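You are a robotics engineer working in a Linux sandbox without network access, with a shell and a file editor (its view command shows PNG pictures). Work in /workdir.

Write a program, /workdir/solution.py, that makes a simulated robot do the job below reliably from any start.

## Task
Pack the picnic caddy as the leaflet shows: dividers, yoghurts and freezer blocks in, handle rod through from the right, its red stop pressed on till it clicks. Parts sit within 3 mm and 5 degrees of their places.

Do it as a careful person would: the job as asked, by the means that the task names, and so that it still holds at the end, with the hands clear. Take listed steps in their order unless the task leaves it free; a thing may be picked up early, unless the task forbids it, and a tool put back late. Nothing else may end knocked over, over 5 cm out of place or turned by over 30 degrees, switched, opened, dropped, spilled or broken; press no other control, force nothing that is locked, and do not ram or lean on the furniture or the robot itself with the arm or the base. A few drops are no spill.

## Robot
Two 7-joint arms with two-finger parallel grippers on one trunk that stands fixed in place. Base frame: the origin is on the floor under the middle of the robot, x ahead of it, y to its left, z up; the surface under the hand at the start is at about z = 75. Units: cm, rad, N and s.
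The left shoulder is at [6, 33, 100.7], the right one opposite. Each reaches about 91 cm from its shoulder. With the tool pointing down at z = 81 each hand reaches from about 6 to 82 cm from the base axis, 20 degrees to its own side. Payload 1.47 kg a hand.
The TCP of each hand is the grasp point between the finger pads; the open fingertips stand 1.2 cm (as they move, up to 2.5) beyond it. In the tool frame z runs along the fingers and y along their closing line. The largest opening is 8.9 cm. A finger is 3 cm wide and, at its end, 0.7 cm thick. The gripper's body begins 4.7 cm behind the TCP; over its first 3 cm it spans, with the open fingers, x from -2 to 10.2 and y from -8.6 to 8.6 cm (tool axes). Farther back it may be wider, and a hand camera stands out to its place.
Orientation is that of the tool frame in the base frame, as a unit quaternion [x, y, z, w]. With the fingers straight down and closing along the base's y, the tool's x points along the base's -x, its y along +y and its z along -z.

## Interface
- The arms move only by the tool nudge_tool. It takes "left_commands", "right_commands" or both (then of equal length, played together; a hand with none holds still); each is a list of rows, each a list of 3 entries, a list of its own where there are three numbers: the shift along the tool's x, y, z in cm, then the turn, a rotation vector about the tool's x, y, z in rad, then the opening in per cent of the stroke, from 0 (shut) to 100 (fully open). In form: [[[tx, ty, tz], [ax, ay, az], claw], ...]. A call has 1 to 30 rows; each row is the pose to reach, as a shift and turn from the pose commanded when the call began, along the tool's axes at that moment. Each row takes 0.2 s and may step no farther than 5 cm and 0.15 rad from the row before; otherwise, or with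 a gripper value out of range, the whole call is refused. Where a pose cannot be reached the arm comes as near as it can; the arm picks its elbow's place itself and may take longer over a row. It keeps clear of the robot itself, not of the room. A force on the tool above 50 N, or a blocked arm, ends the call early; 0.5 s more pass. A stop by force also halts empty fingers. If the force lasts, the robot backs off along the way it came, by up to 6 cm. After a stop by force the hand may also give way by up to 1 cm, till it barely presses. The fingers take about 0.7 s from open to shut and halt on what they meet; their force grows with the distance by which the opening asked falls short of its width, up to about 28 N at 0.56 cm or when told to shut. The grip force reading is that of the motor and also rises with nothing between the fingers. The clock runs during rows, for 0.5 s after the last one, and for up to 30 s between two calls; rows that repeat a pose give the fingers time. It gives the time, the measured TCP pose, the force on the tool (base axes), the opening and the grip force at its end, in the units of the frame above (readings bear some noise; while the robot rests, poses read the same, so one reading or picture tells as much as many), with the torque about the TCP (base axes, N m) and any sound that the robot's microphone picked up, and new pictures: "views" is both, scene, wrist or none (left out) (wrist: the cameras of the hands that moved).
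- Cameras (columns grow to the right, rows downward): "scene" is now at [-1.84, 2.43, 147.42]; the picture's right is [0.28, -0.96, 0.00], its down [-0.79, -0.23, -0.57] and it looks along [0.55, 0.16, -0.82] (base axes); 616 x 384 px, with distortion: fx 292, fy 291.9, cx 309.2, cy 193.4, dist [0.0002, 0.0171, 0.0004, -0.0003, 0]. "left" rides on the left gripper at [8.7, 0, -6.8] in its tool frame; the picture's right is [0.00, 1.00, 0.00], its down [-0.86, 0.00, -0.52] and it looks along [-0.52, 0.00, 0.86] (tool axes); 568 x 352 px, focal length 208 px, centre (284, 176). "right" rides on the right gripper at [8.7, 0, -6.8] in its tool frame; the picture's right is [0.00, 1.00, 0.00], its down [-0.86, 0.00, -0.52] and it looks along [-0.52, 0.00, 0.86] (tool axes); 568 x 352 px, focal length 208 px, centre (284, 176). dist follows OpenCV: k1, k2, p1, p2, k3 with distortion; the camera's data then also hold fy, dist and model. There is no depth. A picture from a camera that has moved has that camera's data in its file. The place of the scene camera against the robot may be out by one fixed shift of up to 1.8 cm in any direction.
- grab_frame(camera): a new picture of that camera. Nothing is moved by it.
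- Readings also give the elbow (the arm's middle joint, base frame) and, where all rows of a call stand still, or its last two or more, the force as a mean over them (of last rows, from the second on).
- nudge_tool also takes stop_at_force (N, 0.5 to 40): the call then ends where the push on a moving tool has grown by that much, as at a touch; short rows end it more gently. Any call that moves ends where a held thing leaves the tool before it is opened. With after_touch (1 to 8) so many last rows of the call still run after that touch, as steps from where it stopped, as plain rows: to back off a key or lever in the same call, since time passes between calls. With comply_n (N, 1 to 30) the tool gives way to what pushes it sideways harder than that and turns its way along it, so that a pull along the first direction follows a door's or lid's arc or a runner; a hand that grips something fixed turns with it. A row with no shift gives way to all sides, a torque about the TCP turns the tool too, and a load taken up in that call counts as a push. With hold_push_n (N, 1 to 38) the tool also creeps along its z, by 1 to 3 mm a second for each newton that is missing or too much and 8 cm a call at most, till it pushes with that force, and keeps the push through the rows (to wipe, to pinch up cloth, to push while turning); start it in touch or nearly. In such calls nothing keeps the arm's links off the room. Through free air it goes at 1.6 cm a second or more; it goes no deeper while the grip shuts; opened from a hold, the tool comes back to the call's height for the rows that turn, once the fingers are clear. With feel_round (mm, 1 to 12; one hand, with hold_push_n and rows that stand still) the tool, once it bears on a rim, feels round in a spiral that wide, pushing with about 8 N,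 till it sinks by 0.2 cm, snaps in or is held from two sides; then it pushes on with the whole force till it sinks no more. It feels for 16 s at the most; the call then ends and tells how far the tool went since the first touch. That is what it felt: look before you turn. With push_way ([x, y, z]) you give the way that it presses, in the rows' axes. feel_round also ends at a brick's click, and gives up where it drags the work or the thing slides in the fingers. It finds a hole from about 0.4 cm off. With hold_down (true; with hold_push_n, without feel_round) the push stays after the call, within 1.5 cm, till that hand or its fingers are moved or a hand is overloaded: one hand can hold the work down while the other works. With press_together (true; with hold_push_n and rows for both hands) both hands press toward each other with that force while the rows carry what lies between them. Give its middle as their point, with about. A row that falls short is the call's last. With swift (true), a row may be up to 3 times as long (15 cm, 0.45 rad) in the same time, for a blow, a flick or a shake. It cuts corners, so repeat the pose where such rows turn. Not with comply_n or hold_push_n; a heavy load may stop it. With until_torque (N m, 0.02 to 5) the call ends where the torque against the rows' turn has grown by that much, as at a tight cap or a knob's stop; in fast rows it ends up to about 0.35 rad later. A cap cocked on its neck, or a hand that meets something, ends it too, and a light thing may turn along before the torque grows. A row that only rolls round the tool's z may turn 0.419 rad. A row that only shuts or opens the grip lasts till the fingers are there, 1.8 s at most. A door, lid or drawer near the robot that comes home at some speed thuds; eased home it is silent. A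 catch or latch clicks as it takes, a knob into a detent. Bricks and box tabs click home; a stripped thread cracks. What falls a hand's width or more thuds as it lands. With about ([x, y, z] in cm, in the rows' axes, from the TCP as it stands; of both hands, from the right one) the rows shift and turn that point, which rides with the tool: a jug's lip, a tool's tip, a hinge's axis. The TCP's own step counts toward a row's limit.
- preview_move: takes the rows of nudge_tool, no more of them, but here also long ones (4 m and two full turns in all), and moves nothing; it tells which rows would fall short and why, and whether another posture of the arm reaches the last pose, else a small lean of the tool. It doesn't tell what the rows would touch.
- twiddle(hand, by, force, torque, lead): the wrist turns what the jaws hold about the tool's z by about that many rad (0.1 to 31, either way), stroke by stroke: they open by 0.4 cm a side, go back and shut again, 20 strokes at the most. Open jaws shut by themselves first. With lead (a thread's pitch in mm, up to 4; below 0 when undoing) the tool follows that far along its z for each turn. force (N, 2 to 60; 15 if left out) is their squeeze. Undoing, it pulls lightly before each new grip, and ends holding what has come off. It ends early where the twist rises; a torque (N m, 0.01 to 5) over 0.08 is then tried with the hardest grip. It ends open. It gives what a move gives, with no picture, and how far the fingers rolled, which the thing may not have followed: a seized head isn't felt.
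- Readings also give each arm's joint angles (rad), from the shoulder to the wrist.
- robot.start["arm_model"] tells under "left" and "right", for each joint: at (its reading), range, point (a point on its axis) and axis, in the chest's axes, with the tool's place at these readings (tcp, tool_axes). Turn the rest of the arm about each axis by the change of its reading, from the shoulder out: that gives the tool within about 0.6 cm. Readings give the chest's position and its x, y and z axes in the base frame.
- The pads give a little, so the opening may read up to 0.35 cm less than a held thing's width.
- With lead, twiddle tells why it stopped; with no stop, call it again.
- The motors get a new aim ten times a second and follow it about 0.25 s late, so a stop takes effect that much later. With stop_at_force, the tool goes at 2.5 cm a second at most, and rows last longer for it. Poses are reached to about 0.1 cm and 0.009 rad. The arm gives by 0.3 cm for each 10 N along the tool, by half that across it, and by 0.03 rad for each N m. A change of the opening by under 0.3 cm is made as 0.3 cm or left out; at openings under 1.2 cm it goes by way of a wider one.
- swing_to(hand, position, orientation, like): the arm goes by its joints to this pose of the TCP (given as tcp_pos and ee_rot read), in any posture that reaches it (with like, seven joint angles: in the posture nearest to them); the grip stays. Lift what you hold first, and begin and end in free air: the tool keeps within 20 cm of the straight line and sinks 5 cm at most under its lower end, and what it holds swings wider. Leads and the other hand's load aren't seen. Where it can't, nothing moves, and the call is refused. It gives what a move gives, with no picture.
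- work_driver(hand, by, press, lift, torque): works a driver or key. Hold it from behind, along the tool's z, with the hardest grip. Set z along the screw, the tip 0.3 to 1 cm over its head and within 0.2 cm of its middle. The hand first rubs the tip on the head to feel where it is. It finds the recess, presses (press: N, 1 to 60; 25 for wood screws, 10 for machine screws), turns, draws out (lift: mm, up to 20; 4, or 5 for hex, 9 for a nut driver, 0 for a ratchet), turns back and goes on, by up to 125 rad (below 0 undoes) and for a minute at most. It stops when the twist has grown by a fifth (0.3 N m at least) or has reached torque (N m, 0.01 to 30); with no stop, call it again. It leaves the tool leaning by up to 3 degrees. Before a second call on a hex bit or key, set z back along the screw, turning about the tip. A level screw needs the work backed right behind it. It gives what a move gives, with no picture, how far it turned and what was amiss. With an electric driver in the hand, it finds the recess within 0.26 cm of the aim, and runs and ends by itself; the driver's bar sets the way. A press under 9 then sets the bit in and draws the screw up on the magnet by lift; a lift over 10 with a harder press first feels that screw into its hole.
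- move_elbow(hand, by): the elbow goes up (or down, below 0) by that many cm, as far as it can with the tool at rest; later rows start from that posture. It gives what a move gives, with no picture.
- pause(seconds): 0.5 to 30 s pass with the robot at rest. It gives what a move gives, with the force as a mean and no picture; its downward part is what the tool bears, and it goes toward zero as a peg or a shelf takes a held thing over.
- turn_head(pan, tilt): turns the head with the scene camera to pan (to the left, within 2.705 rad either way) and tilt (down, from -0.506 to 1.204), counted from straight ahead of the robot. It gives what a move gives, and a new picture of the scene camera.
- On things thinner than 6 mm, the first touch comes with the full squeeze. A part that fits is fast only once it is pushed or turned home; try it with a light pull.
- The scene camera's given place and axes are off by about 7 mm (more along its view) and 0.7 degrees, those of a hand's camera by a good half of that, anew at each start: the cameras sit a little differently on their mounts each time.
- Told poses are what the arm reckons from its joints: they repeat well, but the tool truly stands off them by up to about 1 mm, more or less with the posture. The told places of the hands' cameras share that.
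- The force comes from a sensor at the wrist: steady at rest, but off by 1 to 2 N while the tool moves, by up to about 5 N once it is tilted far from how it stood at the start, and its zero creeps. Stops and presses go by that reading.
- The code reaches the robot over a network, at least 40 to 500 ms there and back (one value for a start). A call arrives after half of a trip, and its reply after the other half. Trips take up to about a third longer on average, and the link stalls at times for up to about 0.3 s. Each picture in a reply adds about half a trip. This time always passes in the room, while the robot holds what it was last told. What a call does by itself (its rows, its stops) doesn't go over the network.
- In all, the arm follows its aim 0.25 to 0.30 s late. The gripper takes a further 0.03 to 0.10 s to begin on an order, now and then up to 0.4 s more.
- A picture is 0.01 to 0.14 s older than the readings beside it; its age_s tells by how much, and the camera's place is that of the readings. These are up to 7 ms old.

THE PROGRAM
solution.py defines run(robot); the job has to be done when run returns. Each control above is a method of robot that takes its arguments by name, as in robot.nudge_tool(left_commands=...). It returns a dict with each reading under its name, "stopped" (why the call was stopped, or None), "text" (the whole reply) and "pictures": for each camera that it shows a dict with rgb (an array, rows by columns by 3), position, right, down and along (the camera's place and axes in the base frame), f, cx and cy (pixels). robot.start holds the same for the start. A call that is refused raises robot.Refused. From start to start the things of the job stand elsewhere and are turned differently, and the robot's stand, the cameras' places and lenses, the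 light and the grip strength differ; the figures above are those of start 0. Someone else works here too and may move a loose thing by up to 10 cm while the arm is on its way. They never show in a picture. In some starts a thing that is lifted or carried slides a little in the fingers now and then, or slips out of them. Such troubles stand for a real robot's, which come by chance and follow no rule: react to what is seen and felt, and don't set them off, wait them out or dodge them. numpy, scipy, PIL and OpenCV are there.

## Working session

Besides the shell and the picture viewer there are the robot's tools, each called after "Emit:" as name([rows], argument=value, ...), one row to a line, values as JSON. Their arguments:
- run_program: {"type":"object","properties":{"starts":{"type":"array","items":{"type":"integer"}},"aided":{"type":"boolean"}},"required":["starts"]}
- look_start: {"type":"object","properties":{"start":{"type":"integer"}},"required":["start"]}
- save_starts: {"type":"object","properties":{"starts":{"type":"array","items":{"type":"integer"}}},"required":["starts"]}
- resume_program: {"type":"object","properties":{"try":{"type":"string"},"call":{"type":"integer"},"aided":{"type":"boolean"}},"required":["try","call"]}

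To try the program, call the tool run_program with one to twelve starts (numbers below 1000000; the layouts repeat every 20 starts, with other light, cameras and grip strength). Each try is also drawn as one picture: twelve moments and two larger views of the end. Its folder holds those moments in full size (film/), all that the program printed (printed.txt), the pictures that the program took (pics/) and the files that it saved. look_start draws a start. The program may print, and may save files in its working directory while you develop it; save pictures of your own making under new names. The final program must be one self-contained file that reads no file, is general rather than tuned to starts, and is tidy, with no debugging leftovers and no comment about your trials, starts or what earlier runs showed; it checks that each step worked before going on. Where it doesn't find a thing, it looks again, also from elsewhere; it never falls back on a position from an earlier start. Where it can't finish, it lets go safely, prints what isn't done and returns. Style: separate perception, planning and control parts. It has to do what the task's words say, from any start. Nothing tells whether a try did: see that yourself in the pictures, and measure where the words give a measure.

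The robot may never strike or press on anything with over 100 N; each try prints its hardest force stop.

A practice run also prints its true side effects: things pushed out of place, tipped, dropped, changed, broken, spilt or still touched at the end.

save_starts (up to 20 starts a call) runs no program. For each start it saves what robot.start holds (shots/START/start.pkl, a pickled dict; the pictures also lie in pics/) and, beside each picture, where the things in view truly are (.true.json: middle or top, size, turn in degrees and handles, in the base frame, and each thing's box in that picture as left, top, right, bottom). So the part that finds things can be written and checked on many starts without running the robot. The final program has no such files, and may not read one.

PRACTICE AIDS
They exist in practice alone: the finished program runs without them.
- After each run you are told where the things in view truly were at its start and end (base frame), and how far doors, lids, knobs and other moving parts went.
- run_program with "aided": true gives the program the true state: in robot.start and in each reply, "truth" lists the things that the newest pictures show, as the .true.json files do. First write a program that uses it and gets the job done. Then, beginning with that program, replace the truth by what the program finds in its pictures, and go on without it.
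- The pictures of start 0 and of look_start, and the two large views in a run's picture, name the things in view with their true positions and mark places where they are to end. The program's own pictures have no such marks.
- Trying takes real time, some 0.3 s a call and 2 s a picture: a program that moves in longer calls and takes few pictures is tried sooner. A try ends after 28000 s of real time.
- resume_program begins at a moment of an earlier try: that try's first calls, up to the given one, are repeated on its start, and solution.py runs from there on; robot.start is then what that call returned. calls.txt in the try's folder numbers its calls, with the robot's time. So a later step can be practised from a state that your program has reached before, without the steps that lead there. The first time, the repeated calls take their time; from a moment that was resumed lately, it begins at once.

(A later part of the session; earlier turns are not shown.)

Emit:
run_program(starts=[1036,1037,1038,1039,1040,1041,1042,1043,1044,1045,1046,1047])

```text
start 1036: the program ran to its end; ended at 1027 s after 479 calls; force stops 0; side effects: none; picture: runs/061_start1036/film.png
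truly, at the start (base frame, cm): wooden picnic caddy middle [40.9, 15.4, 82.8], turned 95.0 degrees; short divider middle [35.7, 54.3, 77.8], turned -89.0 degrees; short divider middle [35.9, 39.5, 77.8], turned -89.0 degrees; short divider middle [30.7, 54.2, 77.8], turned -89.0 degrees; long divider middle [40.6, 46.9, 77.8], turned -89.0 degrees; handle rod middle [25.4, 46.7, 77.0], turned -73.0 degrees; sealed grape yoghurt middle [37.5, -4.6, 80.3], turned -89.0 degrees; sealed grape yoghurt middle [37.6, -12.2, 80.3], turned -89.0 degrees; sealed grape yoghurt middle [37.8, -19.8, 80.3], turned -89.0 degrees; blue freezer block middle [38.0, -27.4, 80.2], turned -89.0 degrees; sealed orange yoghurt middle [28.3, -4.8, 80.3], turned -89.0 degrees; sealed orange yoghurt middle [28.4, -12.4, 80.3], turned -89.0 degrees; sealed orange yoghurt middle [28.6, -20.0, 80.3], turned -89.0 degrees; blue freezer block middle [28.8, -27.6, 80.2], turned -89.0 degrees; red end stop middle [30.5, 39.4, 76.3], turned -89.0 degrees; right caddy tray middle [33.1, -16.1, 75.6], turned -89.0 degrees
truly, at the end (base frame, cm): wooden picnic caddy middle [39.4, 15.3, 82.8], turned -90.0 degrees; short divider middle [39.4, 21.0, 78.1], turned 180.0 degrees; short divider middle [39.4, 9.6, 78.1], turned 0.0 degrees; short divider middle [39.4, 15.3, 78.1], turned 180.0 degrees; long divider middle [39.4, 15.2, 78.1], turned 90.0 degrees; handle rod middle [39.4, 15.1, 88.9], turned 0.0 degrees; sealed grape yoghurt middle [42.4, 23.8, 80.6], turned -86.0 degrees; sealed grape yoghurt middle [42.4, 12.6, 80.6], turned -89.0 degrees; sealed grape yoghurt middle [42.2, 6.9, 80.6], turned -94.0 degrees; blue freezer block middle [42.3, 18.1, 80.5], turned -91.0 degrees; sealed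 orange yoghurt middle [36.7, 23.7, 80.6], turned -89.0 degrees; sealed orange yoghurt middle [36.6, 18.1, 80.6], turned -90.0 degrees; sealed orange yoghurt middle [36.6, 6.7, 80.6], turned -90.0 degrees; blue freezer block middle [36.6, 12.6, 80.5], turned -90.0 degrees; red end stop middle [39.4, 28.3, 88.9], turned 0.0 degrees; mug middle [52.0, 54.5, 79.7], turned 110.0 degrees
The caddy is packed.

start 1037: the program ran to its end; ended at 1045 s after 479 calls; force stops 0; side effects: none; picture: runs/061_start1037/film.png
truly, at the start (base frame, cm): wooden picnic caddy middle [48.2, 6.0, 82.8], turned -76.0 degrees; short divider middle [40.4, 44.5, 77.8], turned -89.0 degrees; short divider middle [40.7, 29.7, 77.8], turned -89.0 degrees; short divider middle [35.4, 44.4, 77.8], turned -89.0 degrees; long divider middle [45.4, 37.2, 77.8], turned -89.0 degrees; handle rod middle [30.2, 36.9, 77.0], turned -73.0 degrees; sealed grape yoghurt middle [43.8, -13.2, 80.3], turned -90.0 degrees; sealed grape yoghurt middle [43.8, -20.8, 80.3], turned -90.0 degrees; sealed grape yoghurt middle [43.8, -28.4, 80.3], turned -90.0 degrees; blue freezer block middle [43.8, -36.0, 80.2], turned -90.0 degrees; sealed orange yoghurt middle [34.6, -13.1, 80.3], turned -90.0 degrees; sealed orange yoghurt middle [34.6, -20.7, 80.3], turned -90.0 degrees; sealed orange yoghurt middle [34.6, -28.3, 80.3], turned -90.0 degrees; blue freezer block middle [34.6, -35.9, 80.2], turned -90.0 degrees; red end stop middle [35.3, 29.6, 76.3], turned -89.0 degrees; left caddy tray middle [37.4, 37.0, 75.9], turned -89.0 degrees
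truly, at the end (base frame, cm): wooden picnic caddy middle [41.2, 5.0, 82.8], turned -88.0 degrees; short divider middle [41.2, 5.0, 78.1], turned 2.0 degrees; short divider middle [41.0, 10.6, 78.1], turned 2.0 degrees; short divider middle [41.4, -0.7, 78.1], turned 2.0 degrees; long divider middle [41.2, 4.9, 78.1], turned -88.0 degrees; handle rod middle [41.2, 4.8, 88.9], turned 180.0 degrees; sealed grape yoghurt middle [43.7, 13.5, 80.6], turned -89.0 degrees; sealed grape yoghurt middle [44.1, 2.3, 80.6], turned -89.0 degrees; sealed grape yoghurt middle [44.3, -3.4, 80.6], turned -92.0 degrees; blue freezer block middle [44.0, 8.0, 80.5], turned -89.0 degrees; sealed orange yoghurt middle [38.0, 13.4, 80.6], turned -90.0 degrees; sealed orange yoghurt middle [38.2, 7.6, 80.6], turned -90.0 degrees; sealed orange yoghurt middle [38.5, -3.7, 80.6], turned -88.0 degrees; blue freezer block middle [38.4, 2.1, 80.5], turned -87.0 degrees; red end stop middle [40.7, 18.0, 88.9], turned 2.0 degrees; left caddy tray middle [37.2, 37.0, 75.9], turned -89.0 degrees
put in the short divider: the caddy is not where it was
put in the long divider: the left hand fell short by 32.8 cm (stopped in row 4 (left hand): the held thing left the tool; the commanded pose is now the measured one)
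The caddy is packed.

start 1038: the program ran to its end; ended at 1077 s after 473 calls; force stops 0; side effects: none; picture: runs/061_start1038/film.png
truly, at the start (base frame, cm): wooden picnic caddy middle [55.8, 15.1, 82.8], turned -70.0 degrees; short divider middle [52.2, 55.6, 77.8], turned -93.0 degrees; short divider middle [51.6, 40.8, 77.8], turned -93.0 degrees; short divider middle [47.2, 55.9, 77.8], turned -93.0 degrees; long divider middle [56.7, 48.0, 77.8], turned -93.0 degrees; handle rod middle [41.5, 48.7, 77.0], turned -77.0 degrees; sealed grape yoghurt middle [52.7, -4.1, 80.3], turned -91.0 degrees; sealed grape yoghurt middle [52.6, -11.7, 80.3], turned -91.0 degrees; sealed grape yoghurt middle [52.5, -19.3, 80.3], turned -91.0 degrees; blue freezer block middle [52.5, -26.9, 80.2], turned -91.0 degrees; sealed orange yoghurt middle [43.5, -4.0, 80.3], turned -91.0 degrees; sealed orange yoghurt middle [43.4, -11.6, 80.3], turned -91.0 degrees; sealed orange yoghurt middle [43.3, -19.2, 80.3], turned -91.0 degrees; blue freezer block middle [43.3, -26.8, 80.2], turned -91.0 degrees; red end stop middle [46.2, 41.1, 76.3], turned -93.0 degrees; right caddy tray middle [48.0, -15.4, 75.6], turned -91.0 degrees
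truly, at the end (base frame, cm): wooden picnic caddy middle [53.1, 14.9, 82.8], turned -91.0 degrees; short divider middle [53.1, 14.9, 78.1], turned -1.0 degrees; short divider middle [53.2, 20.6, 78.1], turned -1.0 degrees; short divider middle [53.1, 9.2, 78.1], turned -1.0 degrees; long divider middle [53.1, 14.9, 78.1], turned -91.0 degrees; handle rod middle [53.1, 14.8, 88.9], turned 179.0 degrees; sealed grape yoghurt middle [56.1, 23.3, 80.6], turned -92.0 degrees; sealed grape yoghurt middle [56.0, 12.1, 80.6], turned -93.0 degrees; sealed grape yoghurt middle [55.9, 6.5, 80.6], turned -91.0 degrees; blue freezer block middle [50.3, 12.3, 80.5], turned -90.0 degrees; sealed orange yoghurt middle [50.4, 23.4, 80.6], turned -91.0 degrees; sealed orange yoghurt middle [50.4, 17.8, 80.6], turned -91.0 degrees; sealed orange yoghurt middle [50.2, 6.5, 80.6], turned -91.0 degrees; blue freezer block middle [56.0, 17.7, 80.5], turned -91.0 degrees; red end stop middle [53.3, 28.0, 88.9], turned -1.0 degrees; left caddy tray middle [48.7, 48.4, 75.9], turned -93.0 degrees
The caddy is packed.

start 1039: the program ran to its end; ended at 1002 s after 446 calls; force stops 0; side effects: none; picture: runs/061_start1039/film.png
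truly, at the start (base frame, cm): wooden picnic caddy middle [49.5, 5.1, 82.8], turned -72.0 degrees; short divider middle [45.7, 46.0, 77.8], turned -87.0 degrees; short divider middle [46.5, 31.2, 77.8], turned -87.0 degrees; short divider middle [40.7, 45.7, 77.8], turned -87.0 degrees; long divider middle [50.9, 38.8, 77.8], turned -87.0 degrees; handle rod middle [35.7, 38.1, 77.0], turned -71.0 degrees; sealed grape yoghurt middle [47.3, -17.0, 80.3], turned -91.0 degrees; sealed grape yoghurt middle [47.2, -24.6, 80.3], turned -91.0 degrees; sealed grape yoghurt middle [47.0, -32.2, 80.3], turned -91.0 degrees; blue freezer block middle [46.9, -39.8, 80.2], turned -91.0 degrees; sealed orange yoghurt middle [38.1, -16.9, 80.3], turned -91.0 degrees; sealed orange yoghurt middle [38.0, -24.5, 80.3], turned -91.0 degrees; sealed orange yoghurt middle [37.9, -32.1, 80.3], turned -91.0 degrees; blue freezer block middle [37.7, -39.7, 80.2], turned -91.0 degrees; red end stop middle [41.1, 30.9, 76.3], turned -87.0 degrees; right caddy tray middle [42.5, -28.3, 75.6], turned -91.0 degrees
truly, at the end (base frame, cm): wooden picnic caddy middle [47.7, 5.2, 82.8], turned -91.0 degrees; short divider middle [47.7, -0.6, 78.1], turned -1.0 degrees; short divider middle [47.8, 10.8, 78.1], turned -1.0 degrees; short divider middle [47.7, 5.2, 78.1], turned -1.0 degrees; long divider middle [47.7, 5.2, 78.1], turned -91.0 degrees; handle rod middle [47.7, 5.0, 88.9], turned -1.0 degrees; sealed grape yoghurt middle [50.7, 13.6, 80.6], turned -91.0 degrees; sealed grape yoghurt middle [50.5, 2.3, 80.6], turned -91.0 degrees; sealed grape yoghurt middle [50.5, -3.5, 80.6], turned -92.0 degrees; blue freezer block middle [44.9, 2.4, 80.5], turned -90.0 degrees; sealed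 orange yoghurt middle [44.9, 13.6, 80.6], turned -91.0 degrees; sealed orange yoghurt middle [44.9, 8.1, 80.6], turned -91.0 degrees; sealed orange yoghurt middle [44.8, -3.3, 80.6], turned -91.0 degrees; blue freezer block middle [50.7, 8.0, 80.5], turned -91.0 degrees; red end stop middle [47.8, 18.2, 88.9], turned -1.0 degrees; right caddy tray middle [42.5, -28.3, 75.6], turned -91.0 degrees
The caddy is packed.

start 1040: the program ran to its end; ended at 980 s after 491 calls; force stops 0; side effects: none; picture: runs/061_start1040/film.png
truly, at the start (base frame, cm): wooden picnic caddy middle [45.5, 18.0, 82.8], turned 130.0 degrees; short divider middle [42.7, 58.4, 77.8], turned -90.0 degrees; short divider middle [42.7, 43.6, 77.8], turned -90.0 degrees; short divider middle [37.7, 58.4, 77.8], turned -90.0 degrees; long divider middle [47.5, 51.0, 77.8], turned -90.0 degrees; handle rod middle [32.3, 51.0, 77.0], turned -74.0 degrees; sealed grape yoghurt middle [43.0, -1.2, 80.3], turned -89.0 degrees; sealed grape yoghurt middle [43.2, -8.8, 80.3], turned -89.0 degrees; sealed grape yoghurt middle [43.4, -16.4, 80.3], turned -89.0 degrees; blue freezer block middle [43.5, -24.0, 80.2], turned -89.0 degrees; sealed orange yoghurt middle [33.8, -1.4, 80.3], turned -89.0 degrees; sealed orange yoghurt middle [34.0, -9.0, 80.3], turned -89.0 degrees; sealed orange yoghurt middle [34.2, -16.6, 80.3], turned -89.0 degrees; blue freezer block middle [34.3, -24.2, 80.2], turned -89.0 degrees; red end stop middle [37.3, 43.6, 76.3], turned -90.0 degrees; left caddy tray middle [39.5, 51.0, 75.9], turned -90.0 degrees
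truly, at the end (base frame, cm): wooden picnic caddy middle [43.9, 17.9, 82.8], turned -91.0 degrees; short divider middle [43.9, 17.8, 78.1], turned -1.0 degrees; short divider middle [44.0, 23.5, 78.1], turned -1.0 degrees; short divider middle [43.9, 12.2, 78.1], turned 179.0 degrees; long divider middle [44.0, 17.8, 78.1], turned -91.0 degrees; handle rod middle [43.9, 17.7, 88.9], turned -1.0 degrees; sealed grape yoghurt middle [46.8, 14.9, 80.6], turned -91.0 degrees; sealed grape yoghurt middle [46.9, 26.3, 80.6], turned -92.0 degrees; sealed grape yoghurt middle [46.8, 9.3, 80.6], turned -91.0 degrees; blue freezer block middle [41.0, 15.1, 80.5], turned -89.0 degrees; sealed orange yoghurt middle [41.3, 26.4, 80.6], turned -91.0 degrees; sealed orange yoghurt middle [41.1, 20.7, 80.6], turned -95.0 degrees; sealed orange yoghurt middle [40.9, 9.4, 80.6], turned -91.0 degrees; blue freezer block middle [46.9, 20.6, 80.5], turned -93.0 degrees; red end stop middle [44.1, 30.9, 88.9], turned -1.0 degrees; left caddy tray middle [39.5, 51.0, 75.9], turned -90.0 degrees
The caddy is packed.

start 1041: the program ran to its end; ended at 1031 s after 418 calls; force stops 0; side effects: none; picture: runs/061_start1041/film.png
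truly, at the start (base frame, cm): wooden picnic caddy middle [46.4, 20.5, 82.8], turned -86.0 degrees; short divider middle [42.6, 57.2, 77.8], turned -90.0 degrees; short divider middle [42.5, 42.4, 77.8], turned -90.0 degrees; short divider middle [37.6, 57.2, 77.8], turned -90.0 degrees; long divider middle [47.3, 49.7, 77.8], turned -90.0 degrees; handle rod middle [32.1, 49.9, 77.0], turned -75.0 degrees; sealed grape yoghurt middle [42.9, 0.2, 80.3], turned -90.0 degrees; sealed grape yoghurt middle [42.9, -7.4, 80.3], turned -90.0 degrees; sealed grape yoghurt middle [42.9, -15.0, 80.3], turned -90.0 degrees; blue freezer block middle [42.8, -22.6, 80.2], turned -90.0 degrees; sealed orange yoghurt middle [33.7, 0.3, 80.3], turned -90.0 degrees; sealed orange yoghurt middle [33.7, -7.3, 80.3], turned -90.0 degrees; sealed orange yoghurt middle [33.7, -14.9, 80.3], turned -90.0 degrees; blue freezer block middle [33.6, -22.5, 80.2], turned -90.0 degrees; red end stop middle [37.1, 42.4, 76.3], turned -90.0 degrees; left caddy tray middle [39.3, 49.8, 75.9], turned -90.0 degrees
truly, at the end (base frame, cm): wooden picnic caddy middle [46.3, 20.6, 82.8], turned -86.0 degrees; short divider middle [45.9, 26.2, 78.1], turned 4.0 degrees; short divider middle [46.4, 20.6, 78.1], turned -176.0 degrees; short divider middle [46.8, 14.9, 78.1], turned -176.0 degrees; long divider middle [46.3, 20.6, 78.1], turned -86.0 degrees; handle rod middle [46.3, 20.4, 88.9], turned -176.0 degrees; sealed grape yoghurt middle [49.3, 17.9, 80.6], turned -81.0 degrees; sealed grape yoghurt middle [48.4, 29.2, 80.6], turned -85.0 degrees; sealed grape yoghurt middle [49.8, 12.3, 80.6], turned -86.0 degrees; blue freezer block middle [43.8, 17.6, 80.5], turned -85.0 degrees; sealed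 orange yoghurt middle [42.8, 28.8, 80.6], turned -86.0 degrees; sealed orange yoghurt middle [43.4, 23.2, 80.6], turned -90.0 degrees; sealed orange yoghurt middle [44.2, 11.9, 80.6], turned -86.0 degrees; blue freezer block middle [49.1, 23.7, 80.5], turned -88.0 degrees; red end stop middle [45.4, 33.6, 88.9], turned 4.0 degrees; left caddy tray middle [39.2, 49.8, 75.9], turned -91.0 degrees
The caddy is packed.

start 1042: the program ran to its end; ended at 950 s after 433 calls; force stops 0; side effects: none; picture: runs/061_start1042/film.png
truly, at the start (base frame, cm): wooden picnic caddy middle [60.6, 9.9, 82.8], turned -88.0 degrees; short divider middle [56.7, 48.9, 77.8], turned -93.0 degrees; short divider middle [56.0, 34.1, 77.8], turned -93.0 degrees; short divider middle [51.7, 49.1, 77.8], turned -93.0 degrees; long divider middle [61.1, 41.2, 77.8], turned -93.0 degrees; handle rod middle [45.9, 42.0, 77.0], turned -77.0 degrees; sealed grape yoghurt middle [57.7, -11.0, 80.3], turned -87.0 degrees; sealed grape yoghurt middle [58.1, -18.5, 80.3], turned -87.0 degrees; sealed grape yoghurt middle [58.4, -26.1, 80.3], turned -87.0 degrees; blue freezer block middle [58.8, -33.7, 80.2], turned -87.0 degrees; sealed orange yoghurt middle [48.5, -11.4, 80.3], turned -87.0 degrees; sealed orange yoghurt middle [48.9, -19.0, 80.3], turned -87.0 degrees; sealed orange yoghurt middle [49.2, -26.6, 80.3], turned -87.0 degrees; blue freezer block middle [49.6, -34.2, 80.2], turned -87.0 degrees; red end stop middle [50.6, 34.3, 76.3], turned -93.0 degrees; right caddy tray middle [53.6, -22.6, 75.6], turned -87.0 degrees
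truly, at the end (base frame, cm): wooden picnic caddy middle [60.5, 10.0, 82.8], turned -88.0 degrees; short divider middle [60.5, 10.1, 78.1], turned 2.0 degrees; short divider middle [60.3, 15.7, 78.1], turned 2.0 degrees; short divider middle [60.7, 4.4, 78.1], turned 2.0 degrees; long divider middle [60.5, 10.0, 78.1], turned 92.0 degrees; handle rod middle [60.5, 9.9, 88.9], turned -9.0 degrees; sealed grape yoghurt middle [63.1, 18.6, 80.6], turned -88.0 degrees; sealed grape yoghurt middle [63.4, 7.4, 80.6], turned -88.0 degrees; sealed grape yoghurt middle [63.6, 1.6, 80.6], turned -88.0 degrees; blue freezer block middle [63.3, 13.1, 80.5], turned -90.0 degrees; sealed orange yoghurt middle [57.5, 18.3, 80.6], turned -88.0 degrees; sealed orange yoghurt middle [57.7, 12.8, 80.6], turned -88.0 degrees; sealed orange yoghurt middle [58.1, 1.4, 80.6], turned -85.0 degrees; blue freezer block middle [57.8, 7.1, 80.5], turned -87.0 degrees; red end stop middle [60.1, 23.1, 88.9], turned 2.0 degrees; left caddy tray middle [53.1, 41.6, 75.9], turned -93.0 degrees
The caddy is packed.

start 1043: the program ran to its end; ended at 930 s after 458 calls; force stops 0; side effects: none; picture: runs/061_start1043/film.png
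truly, at the start (base frame, cm): wooden picnic caddy middle [52.6, 18.5, 82.8], turned -101.0 degrees; short divider middle [47.2, 56.3, 77.8], turned -94.0 degrees; short divider middle [46.2, 41.5, 77.8], turned -94.0 degrees; short divider middle [42.2, 56.7, 77.8], turned -94.0 degrees; long divider middle [51.5, 48.6, 77.8], turned -94.0 degrees; handle rod middle [36.3, 49.6, 77.0], turned -78.0 degrees; sealed grape yoghurt middle [48.5, -2.2, 80.3], turned -90.0 degrees; sealed grape yoghurt middle [48.5, -9.8, 80.3], turned -90.0 degrees; sealed grape yoghurt middle [48.5, -17.4, 80.3], turned -90.0 degrees; blue freezer block middle [48.5, -25.0, 80.2], turned -90.0 degrees; sealed orange yoghurt middle [39.3, -2.2, 80.3], turned -90.0 degrees; sealed orange yoghurt middle [39.3, -9.8, 80.3], turned -90.0 degrees; sealed orange yoghurt middle [39.3, -17.4, 80.3], turned -90.0 degrees; blue freezer block middle [39.3, -25.0, 80.2], turned -90.0 degrees; red end stop middle [40.8, 41.9, 76.3], turned -94.0 degrees; right caddy tray middle [43.9, -13.6, 75.6], turned -90.0 degrees
truly, at the end (base frame, cm): wooden picnic caddy middle [46.7, 16.0, 82.8], turned -89.0 degrees; short divider middle [46.8, 16.0, 78.1], turned 0.0 degrees; short divider middle [46.7, 21.7, 78.1], turned 0.0 degrees; short divider middle [46.8, 10.3, 78.1], turned -179.0 degrees; long divider middle [46.7, 16.1, 78.1], turned 90.0 degrees; handle rod middle [46.7, 15.9, 88.9], turned -179.0 degrees; sealed grape yoghurt middle [49.6, 13.0, 80.6], turned -89.0 degrees; sealed grape yoghurt middle [49.5, 24.4, 80.6], turned -90.0 degrees; sealed grape yoghurt middle [49.7, 7.6, 80.6], turned -93.0 degrees; blue freezer block middle [44.1, 13.2, 80.5], turned -88.0 degrees; sealed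 orange yoghurt middle [43.8, 24.4, 80.6], turned -90.0 degrees; sealed orange yoghurt middle [44.0, 18.8, 80.6], turned -93.0 degrees; sealed orange yoghurt middle [43.9, 7.6, 80.6], turned -90.0 degrees; blue freezer block middle [49.6, 18.8, 80.5], turned -90.0 degrees; red end stop middle [46.6, 29.1, 88.9], turned 1.0 degrees; left caddy tray middle [43.5, 49.1, 75.9], turned -94.0 degrees
turn the label to the front: the caddy is not where it was
The caddy is packed.

start 1044: the program ran to its end; ended at 1052 s after 484 calls; force stops 0; side effects: none; picture: runs/061_start1044/film.png
truly, at the start (base frame, cm): wooden picnic caddy middle [58.8, 16.9, 82.8], turned -170.0 degrees; short divider middle [56.6, 64.2, 77.8], turned -89.0 degrees; short divider middle [57.0, 49.4, 77.8], turned -89.0 degrees; short divider middle [51.6, 64.1, 77.8], turned -89.0 degrees; long divider middle [61.6, 57.0, 77.8], turned -89.0 degrees; handle rod middle [46.4, 56.6, 77.0], turned -73.0 degrees; sealed grape yoghurt middle [59.1, 1.4, 80.3], turned -90.0 degrees; sealed grape yoghurt middle [59.1, -6.2, 80.3], turned -90.0 degrees; sealed grape yoghurt middle [59.1, -13.8, 80.3], turned -90.0 degrees; blue freezer block middle [59.1, -21.4, 80.2], turned -90.0 degrees; sealed orange yoghurt middle [49.9, 1.4, 80.3], turned -90.0 degrees; sealed orange yoghurt middle [49.9, -6.2, 80.3], turned -90.0 degrees; sealed orange yoghurt middle [49.9, -13.8, 80.3], turned -90.0 degrees; blue freezer block middle [49.9, -21.4, 80.2], turned -90.0 degrees; red end stop middle [51.6, 49.3, 76.3], turned -89.0 degrees; left caddy tray middle [53.6, 56.7, 75.9], turned -89.0 degrees
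truly, at the end (base frame, cm): wooden picnic caddy middle [58.9, 20.2, 82.8], turned -89.0 degrees; short divider middle [58.9, 20.2, 78.1], turned 1.0 degrees; short divider middle [58.8, 25.9, 78.1], turned 1.0 degrees; short divider middle [59.0, 14.5, 78.1], turned 1.0 degrees; long divider middle [59.0, 20.1, 78.1], turned 91.0 degrees; handle rod middle [58.9, 20.0, 88.9], turned 1.0 degrees; sealed grape yoghurt middle [61.6, 28.7, 80.6], turned -90.0 degrees; sealed grape yoghurt middle [61.8, 17.5, 80.6], turned -89.0 degrees; sealed grape yoghurt middle [62.1, 11.8, 80.6], turned -89.0 degrees; blue freezer block middle [56.1, 17.3, 80.5], turned -88.0 degrees; sealed orange yoghurt middle [56.1, 23.0, 80.6], turned -89.0 degrees; sealed orange yoghurt middle [55.9, 28.6, 80.6], turned -89.0 degrees; sealed orange yoghurt middle [56.3, 11.7, 80.6], turned -89.0 degrees; blue freezer block middle [61.8, 23.1, 80.5], turned -91.0 degrees; red end stop middle [58.7, 33.2, 88.9], turned 1.0 degrees; left caddy tray middle [53.7, 56.7, 75.9], turned -89.0 degrees
The caddy is packed.

start 1045: the program ran to its end; ended at 970 s after 421 calls; force stops 0; side effects: none; picture: runs/061_start1045/film.png
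truly, at the start (base frame, cm): wooden picnic caddy middle [49.0, 0.0, 82.8], turned -95.0 degrees; short divider middle [41.8, 38.0, 77.8], turned -90.0 degrees; short divider middle [41.8, 23.2, 77.8], turned -90.0 degrees; short divider middle [36.8, 38.0, 77.8], turned -90.0 degrees; long divider middle [46.6, 30.6, 77.8], turned -90.0 degrees; handle rod middle [31.4, 30.6, 77.0], turned -74.0 degrees; sealed grape yoghurt middle [42.4, -18.9, 80.3], turned -88.0 degrees; sealed grape yoghurt middle [42.7, -26.5, 80.3], turned -88.0 degrees; sealed grape yoghurt middle [43.0, -34.1, 80.3], turned -88.0 degrees; blue freezer block middle [43.3, -41.7, 80.2], turned -88.0 degrees; sealed orange yoghurt middle [33.2, -19.2, 80.3], turned -88.0 degrees; sealed orange yoghurt middle [33.5, -26.8, 80.3], turned -88.0 degrees; sealed orange yoghurt middle [33.8, -34.4, 80.3], turned -88.0 degrees; blue freezer block middle [34.1, -42.0, 80.2], turned -88.0 degrees; red end stop middle [36.4, 23.2, 76.3], turned -90.0 degrees; right caddy tray middle [38.3, -30.5, 75.6], turned -88.0 degrees
truly, at the end (base frame, cm): wooden picnic caddy middle [49.0, -0.1, 82.8], turned -96.0 degrees; short divider middle [49.0, -0.1, 78.1], turned -6.0 degrees; short divider middle [49.6, 5.6, 78.1], turned -6.0 degrees; short divider middle [48.5, -5.7, 78.1], turned -6.0 degrees; long divider middle [49.0, -0.1, 78.1], turned 84.0 degrees; handle rod middle [49.0, -0.2, 88.9], turned 174.0 degrees; sealed grape yoghurt middle [52.7, 8.0, 80.6], turned -96.0 degrees; sealed grape yoghurt middle [51.7, -3.1, 80.6], turned -97.0 degrees; sealed grape yoghurt middle [51.0, -8.9, 80.6], turned -96.0 degrees; blue freezer block middle [52.3, 2.6, 80.5], turned -97.0 degrees; sealed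 orange yoghurt middle [47.2, 8.6, 80.6], turned -96.0 degrees; sealed orange yoghurt middle [46.6, 3.1, 80.6], turned -96.0 degrees; sealed orange yoghurt middle [45.3, -8.1, 80.6], turned -96.0 degrees; blue freezer block middle [46.0, -2.5, 80.5], turned -95.0 degrees; red end stop middle [50.3, 12.9, 88.9], turned -6.0 degrees; left caddy tray middle [38.6, 30.6, 75.9], turned -90.0 degrees
The caddy is packed.

start 1046: the program ran to its end; ended at 914 s after 435 calls; force stops 0; side effects: none; picture: runs/061_start1046/film.png
truly, at the start (base frame, cm): wooden picnic caddy middle [55.7, 1.1, 82.8], turned -86.0 degrees; short divider middle [46.2, 38.4, 77.8], turned -92.0 degrees; short divider middle [45.7, 23.6, 77.8], turned -92.0 degrees; short divider middle [41.2, 38.5, 77.8], turned -92.0 degrees; long divider middle [50.7, 30.8, 77.8], turned -92.0 degrees; handle rod middle [35.5, 31.3, 77.0], turned -76.0 degrees; sealed grape yoghurt middle [47.2, -20.2, 80.3], turned -87.0 degrees; sealed grape yoghurt middle [47.6, -27.8, 80.3], turned -87.0 degrees; sealed grape yoghurt middle [48.1, -35.4, 80.3], turned -87.0 degrees; blue freezer block middle [48.5, -43.0, 80.2], turned -87.0 degrees; sealed orange yoghurt middle [38.0, -20.7, 80.3], turned -87.0 degrees; sealed orange yoghurt middle [38.4, -28.3, 80.3], turned -87.0 degrees; sealed orange yoghurt middle [38.9, -35.9, 80.3], turned -87.0 degrees; blue freezer block middle [39.3, -43.5, 80.2], turned -87.0 degrees; red end stop middle [40.3, 23.8, 76.3], turned -92.0 degrees; right caddy tray middle [43.2, -31.8, 75.6], turned -87.0 degrees
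truly, at the end (base frame, cm): wooden picnic caddy middle [48.1, 0.8, 82.8], turned -90.0 degrees; short divider middle [48.1, 0.8, 78.1], turned 0.0 degrees; short divider middle [48.1, -4.9, 78.1], turned -180.0 degrees; short divider middle [48.0, 6.4, 78.1], turned 0.0 degrees; long divider middle [48.1, 0.7, 78.1], turned -90.0 degrees; handle rod middle [48.1, 0.6, 88.9], turned 0.0 degrees; sealed grape yoghurt middle [50.9, -2.0, 80.6], turned -93.0 degrees; sealed grape yoghurt middle [51.0, 9.3, 80.6], turned -90.0 degrees; sealed grape yoghurt middle [51.0, -7.7, 80.6], turned -91.0 degrees; blue freezer block middle [51.0, 3.5, 80.5], turned -87.0 degrees; sealed orange yoghurt middle [45.2, 3.7, 80.6], turned -90.0 degrees; sealed orange yoghurt middle [45.2, 9.3, 80.6], turned -90.0 degrees; sealed orange yoghurt middle [45.3, -7.8, 80.6], turned -90.0 degrees; blue freezer block middle [45.3, -2.0, 80.5], turned -90.0 degrees; red end stop middle [48.0, 13.8, 88.9], turned 0.0 degrees; left caddy tray middle [42.7, 31.1, 75.9], turned -92.0 degrees
The caddy is packed.

start 1047: the program ran to its end; ended at 1198 s after 483 calls; force stops 0; side effects: none; picture: runs/061_start1047/film.png
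truly, at the start (base frame, cm): wooden picnic caddy middle [59.6, 10.9, 82.8], turned -95.0 degrees; short divider middle [52.3, 48.3, 77.8], turned -89.0 degrees; short divider middle [52.6, 33.5, 77.8], turned -89.0 degrees; short divider middle [47.3, 48.2, 77.8], turned -89.0 degrees; long divider middle [57.2, 41.0, 77.8], turned -89.0 degrees; handle rod middle [42.0, 40.7, 77.0], turned -73.0 degrees; sealed grape yoghurt middle [53.5, -8.3, 80.3], turned -90.0 degrees; sealed grape yoghurt middle [53.5, -15.9, 80.3], turned -90.0 degrees; sealed grape yoghurt middle [53.5, -23.5, 80.3], turned -90.0 degrees; blue freezer block middle [53.5, -31.1, 80.2], turned -90.0 degrees; sealed orange yoghurt middle [44.3, -8.3, 80.3], turned -90.0 degrees; sealed orange yoghurt middle [44.3, -15.9, 80.3], turned -90.0 degrees; sealed orange yoghurt middle [44.3, -23.5, 80.3], turned -90.0 degrees; blue freezer block middle [44.3, -31.1, 80.2], turned -90.0 degrees; red end stop middle [47.2, 33.4, 76.3], turned -89.0 degrees; right caddy tray middle [48.9, -19.7, 75.6], turned -90.0 degrees
truly, at the end (base frame, cm): wooden picnic caddy middle [59.7, 10.9, 82.8], turned -95.0 degrees; short divider middle [59.7, 10.9, 78.1], turned -5.0 degrees; short divider middle [60.1, 16.5, 78.1], turned -5.0 degrees; short divider middle [59.2, 5.2, 78.1], turned -5.0 degrees; long divider middle [59.7, 10.8, 78.1], turned -95.0 degrees; handle rod middle [59.7, 10.7, 88.9], turned -5.0 degrees; sealed grape yoghurt middle [63.2, 19.1, 80.6], turned -95.0 degrees; sealed grape yoghurt middle [62.2, 7.9, 80.6], turned -95.0 degrees; sealed grape yoghurt middle [61.8, 2.3, 80.6], turned -92.0 degrees; blue freezer block middle [56.7, 8.5, 80.5], turned -92.0 degrees; sealed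 orange yoghurt middle [57.6, 19.6, 80.6], turned -100.0 degrees; sealed orange yoghurt middle [57.0, 14.0, 80.6], turned -95.0 degrees; sealed orange yoghurt middle [56.3, 2.6, 80.6], turned -94.0 degrees; blue freezer block middle [62.9, 13.6, 80.5], turned -96.0 degrees; red end stop middle [60.8, 23.9, 88.9], turned -5.0 degrees; left caddy tray middle [49.1, 40.9, 75.9], turned -89.0 degrees
The caddy is packed.
```

```bash
cd /workdir && python dev/measure.py <<'E'
1036; 39.4 15.3 -90; 39.4 21.0; 39.4 9.6; 39.4 15.3; 39.4 15.2; 39.4 15.1; 42.4 23.8; 42.4 12.6; 42.2 6.9; 42.3 18.1 -91; 36.7 23.7; 36.6 18.1; 36.6 6.7; 36.6 12.6 -90; 39.4 28.3
1037; 41.2 5.0 -88; 41.2 5.0; 41.0 10.6; 41.4 -0.7; 41.2 4.9; 41.2 4.8; 43.7 13.5; 44.1 2.3; 44.3 -3.4; 44.0 8.0 -89; 38.0 13.4; 38.2 7.6; 38.5 -3.7; 38.4 2.1 -87; 40.7 18.0
1038; 53.1 14.9 -91; 53.1 14.9; 53.2 20.6; 53.1 9.2; 53.1 14.9; 53.1 14.8; 56.1 23.3; 56.0 12.1; 55.9 6.5; 50.3 12.3 -90; 50.4 23.4; 50.4 17.8; 50.2 6.5; 56.0 17.7 -91; 53.3 28.0
1039; 47.7 5.2 -91; 47.7 -0.6; 47.8 10.8; 47.7 5.2; 47.7 5.2; 47.7 5.0; 50.7 13.6; 50.5 2.3; 50.5 -3.5; 44.9 2.4 -90; 44.9 13.6; 44.9 8.1; 44.8 -3.3; 50.7 8.0 -91; 47.8 18.2
1040; 43.9 17.9 -91; 43.9 17.8; 44.0 23.5; 43.9 12.2; 44.0 17.8; 43.9 17.7; 46.8 14.9; 46.9 26.3; 46.8 9.3; 41.0 15.1 -89; 41.3 26.4; 41.1 20.7; 40.9 9.4; 46.9 20.6 -93; 44.1 30.9
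1041; 46.3 20.6 -86; 45.9 26.2; 46.4 20.6; 46.8 14.9; 46.3 20.6; 46.3 20.4; 49.3 17.9; 48.4 29.2; 49.8 12.3; 43.8 17.6 -85; 42.8 28.8; 43.4 23.2; 44.2 11.9; 49.1 23.7 -88; 45.4 33.6
1042; 60.5 10.0 -88; 60.5 10.1; 60.3 15.7; 60.7 4.4; 60.5 10.0; 60.5 9.9; 63.1 18.6; 63.4 7.4; 63.6 1.6; 63.3 13.1 -90; 57.5 18.3; 57.7 12.8; 58.1 1.4; 57.8 7.1 -87; 60.1 23.1
1043; 46.7 16.0 -89; 46.8 16.0; 46.7 21.7; 46.8 10.3; 46.7 16.1; 46.7 15.9; 49.6 13.0; 49.5 24.4; 49.7 7.6; 44.1 13.2 -88; 43.8 24.4; 44.0 18.8; 43.9 7.6; 49.6 18.8 -90; 46.6 29.1
1044; 58.9 20.2 -89; 58.9 20.2; 58.8 25.9; 59.0 14.5; 59.0 20.1; 58.9 20.0; 61.6 28.7; 61.8 17.5; 62.1 11.8; 56.1 17.3 -88; 56.1 23.0; 55.9 28.6; 56.3 11.7; 61.8 23.1 -91; 58.7 33.2
1045; 49.0 -0.1 -96; 49.0 -0.1; 49.6 5.6; 48.5 -5.7; 49.0 -0.1; 49.0 -0.2; 52.7 8.0; 51.7 -3.1; 51.0 -8.9; 52.3 2.6 -97; 47.2 8.6; 46.6 3.1; 45.3 -8.1; 46.0 -2.5 -95; 50.3 12.9
1046; 48.1 0.8 -90; 48.1 0.8; 48.1 -4.9; 48.0 6.4; 48.1 0.7; 48.1 0.6; 50.9 -2.0; 51.0 9.3; 51.0 -7.7; 51.0 3.5 -87; 45.2 3.7; 45.2 9.3; 45.3 -7.8; 45.3 -2.0 -90; 48.0 13.8
1047; 59.7 10.9 -95; 59.7 10.9; 60.1 16.5; 59.2 5.2; 59.7 10.8; 59.7 10.7; 63.2 19.1; 62.2 7.9; 61.8 2.3; 56.7 8.5 -92; 57.6 19.6; 57.0 14.0; 56.3 2.6; 62.9 13.6 -96; 60.8 23.9
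E
```

```text
1036 yaw -90.0 all places worst S:0.02 L:0.10 G:0.21 O:0.18 B:0.15 R:0.16 T:0.20 block turn [1. 0.]
1037 yaw -87.8 all places worst S:0.08 L:0.10 G:0.12 O:0.20 B:0.09 R:0.16 T:0.19 block turn [1.2 0.8]
1038 yaw -90.8 all places worst S:0.08 L:0.00 G:0.18 O:0.10 B:0.22 R:0.06 T:0.10 block turn [0.8 0.2]
1039 yaw -90.5 all places worst S:0.13 L:0.00 G:0.16 O:0.15 B:0.14 R:0.16 T:0.20 block turn [0.5 0.5]
1040 yaw -90.8 all places worst S:0.10 L:0.14 G:0.18 O:0.13 B:0.16 R:0.16 T:0.20 block turn [1.8 2.2]
1041 yaw -85.9 all places worst S:0.10 L:0.00 G:0.16 O:0.14 B:0.18 R:0.16 T:0.17 block turn [0.9 2.1]
1042 yaw -88.2 all places worst S:0.10 L:0.00 G:0.15 O:0.17 B:0.18 R:0.06 T:0.09 block turn [1.8 1.2]
1043 yaw -89.5 all places worst S:0.10 L:0.10 G:0.19 O:0.17 B:0.22 R:0.06 T:0.10 block turn [1.5 0.5]
1044 yaw -89.1 all places worst S:0.02 L:0.14 G:0.24 O:0.12 B:0.11 R:0.16 T:0.20 block turn [1.1 1.9]
1045 yaw -95.7 all places worst S:0.08 L:0.00 G:0.19 O:0.20 B:0.25 R:0.06 T:0.14 block turn [1.3 0.7]
1046 yaw -89.5 all places worst S:0.09 L:0.10 G:0.14 O:0.09 B:0.19 R:0.16 T:0.20 block turn [2.5 0.5]
1047 yaw -94.8 all places worst S:0.10 L:0.10 G:0.13 O:0.15 B:0.20 R:0.16 T:0.15 block turn [2.8 1.2]
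```

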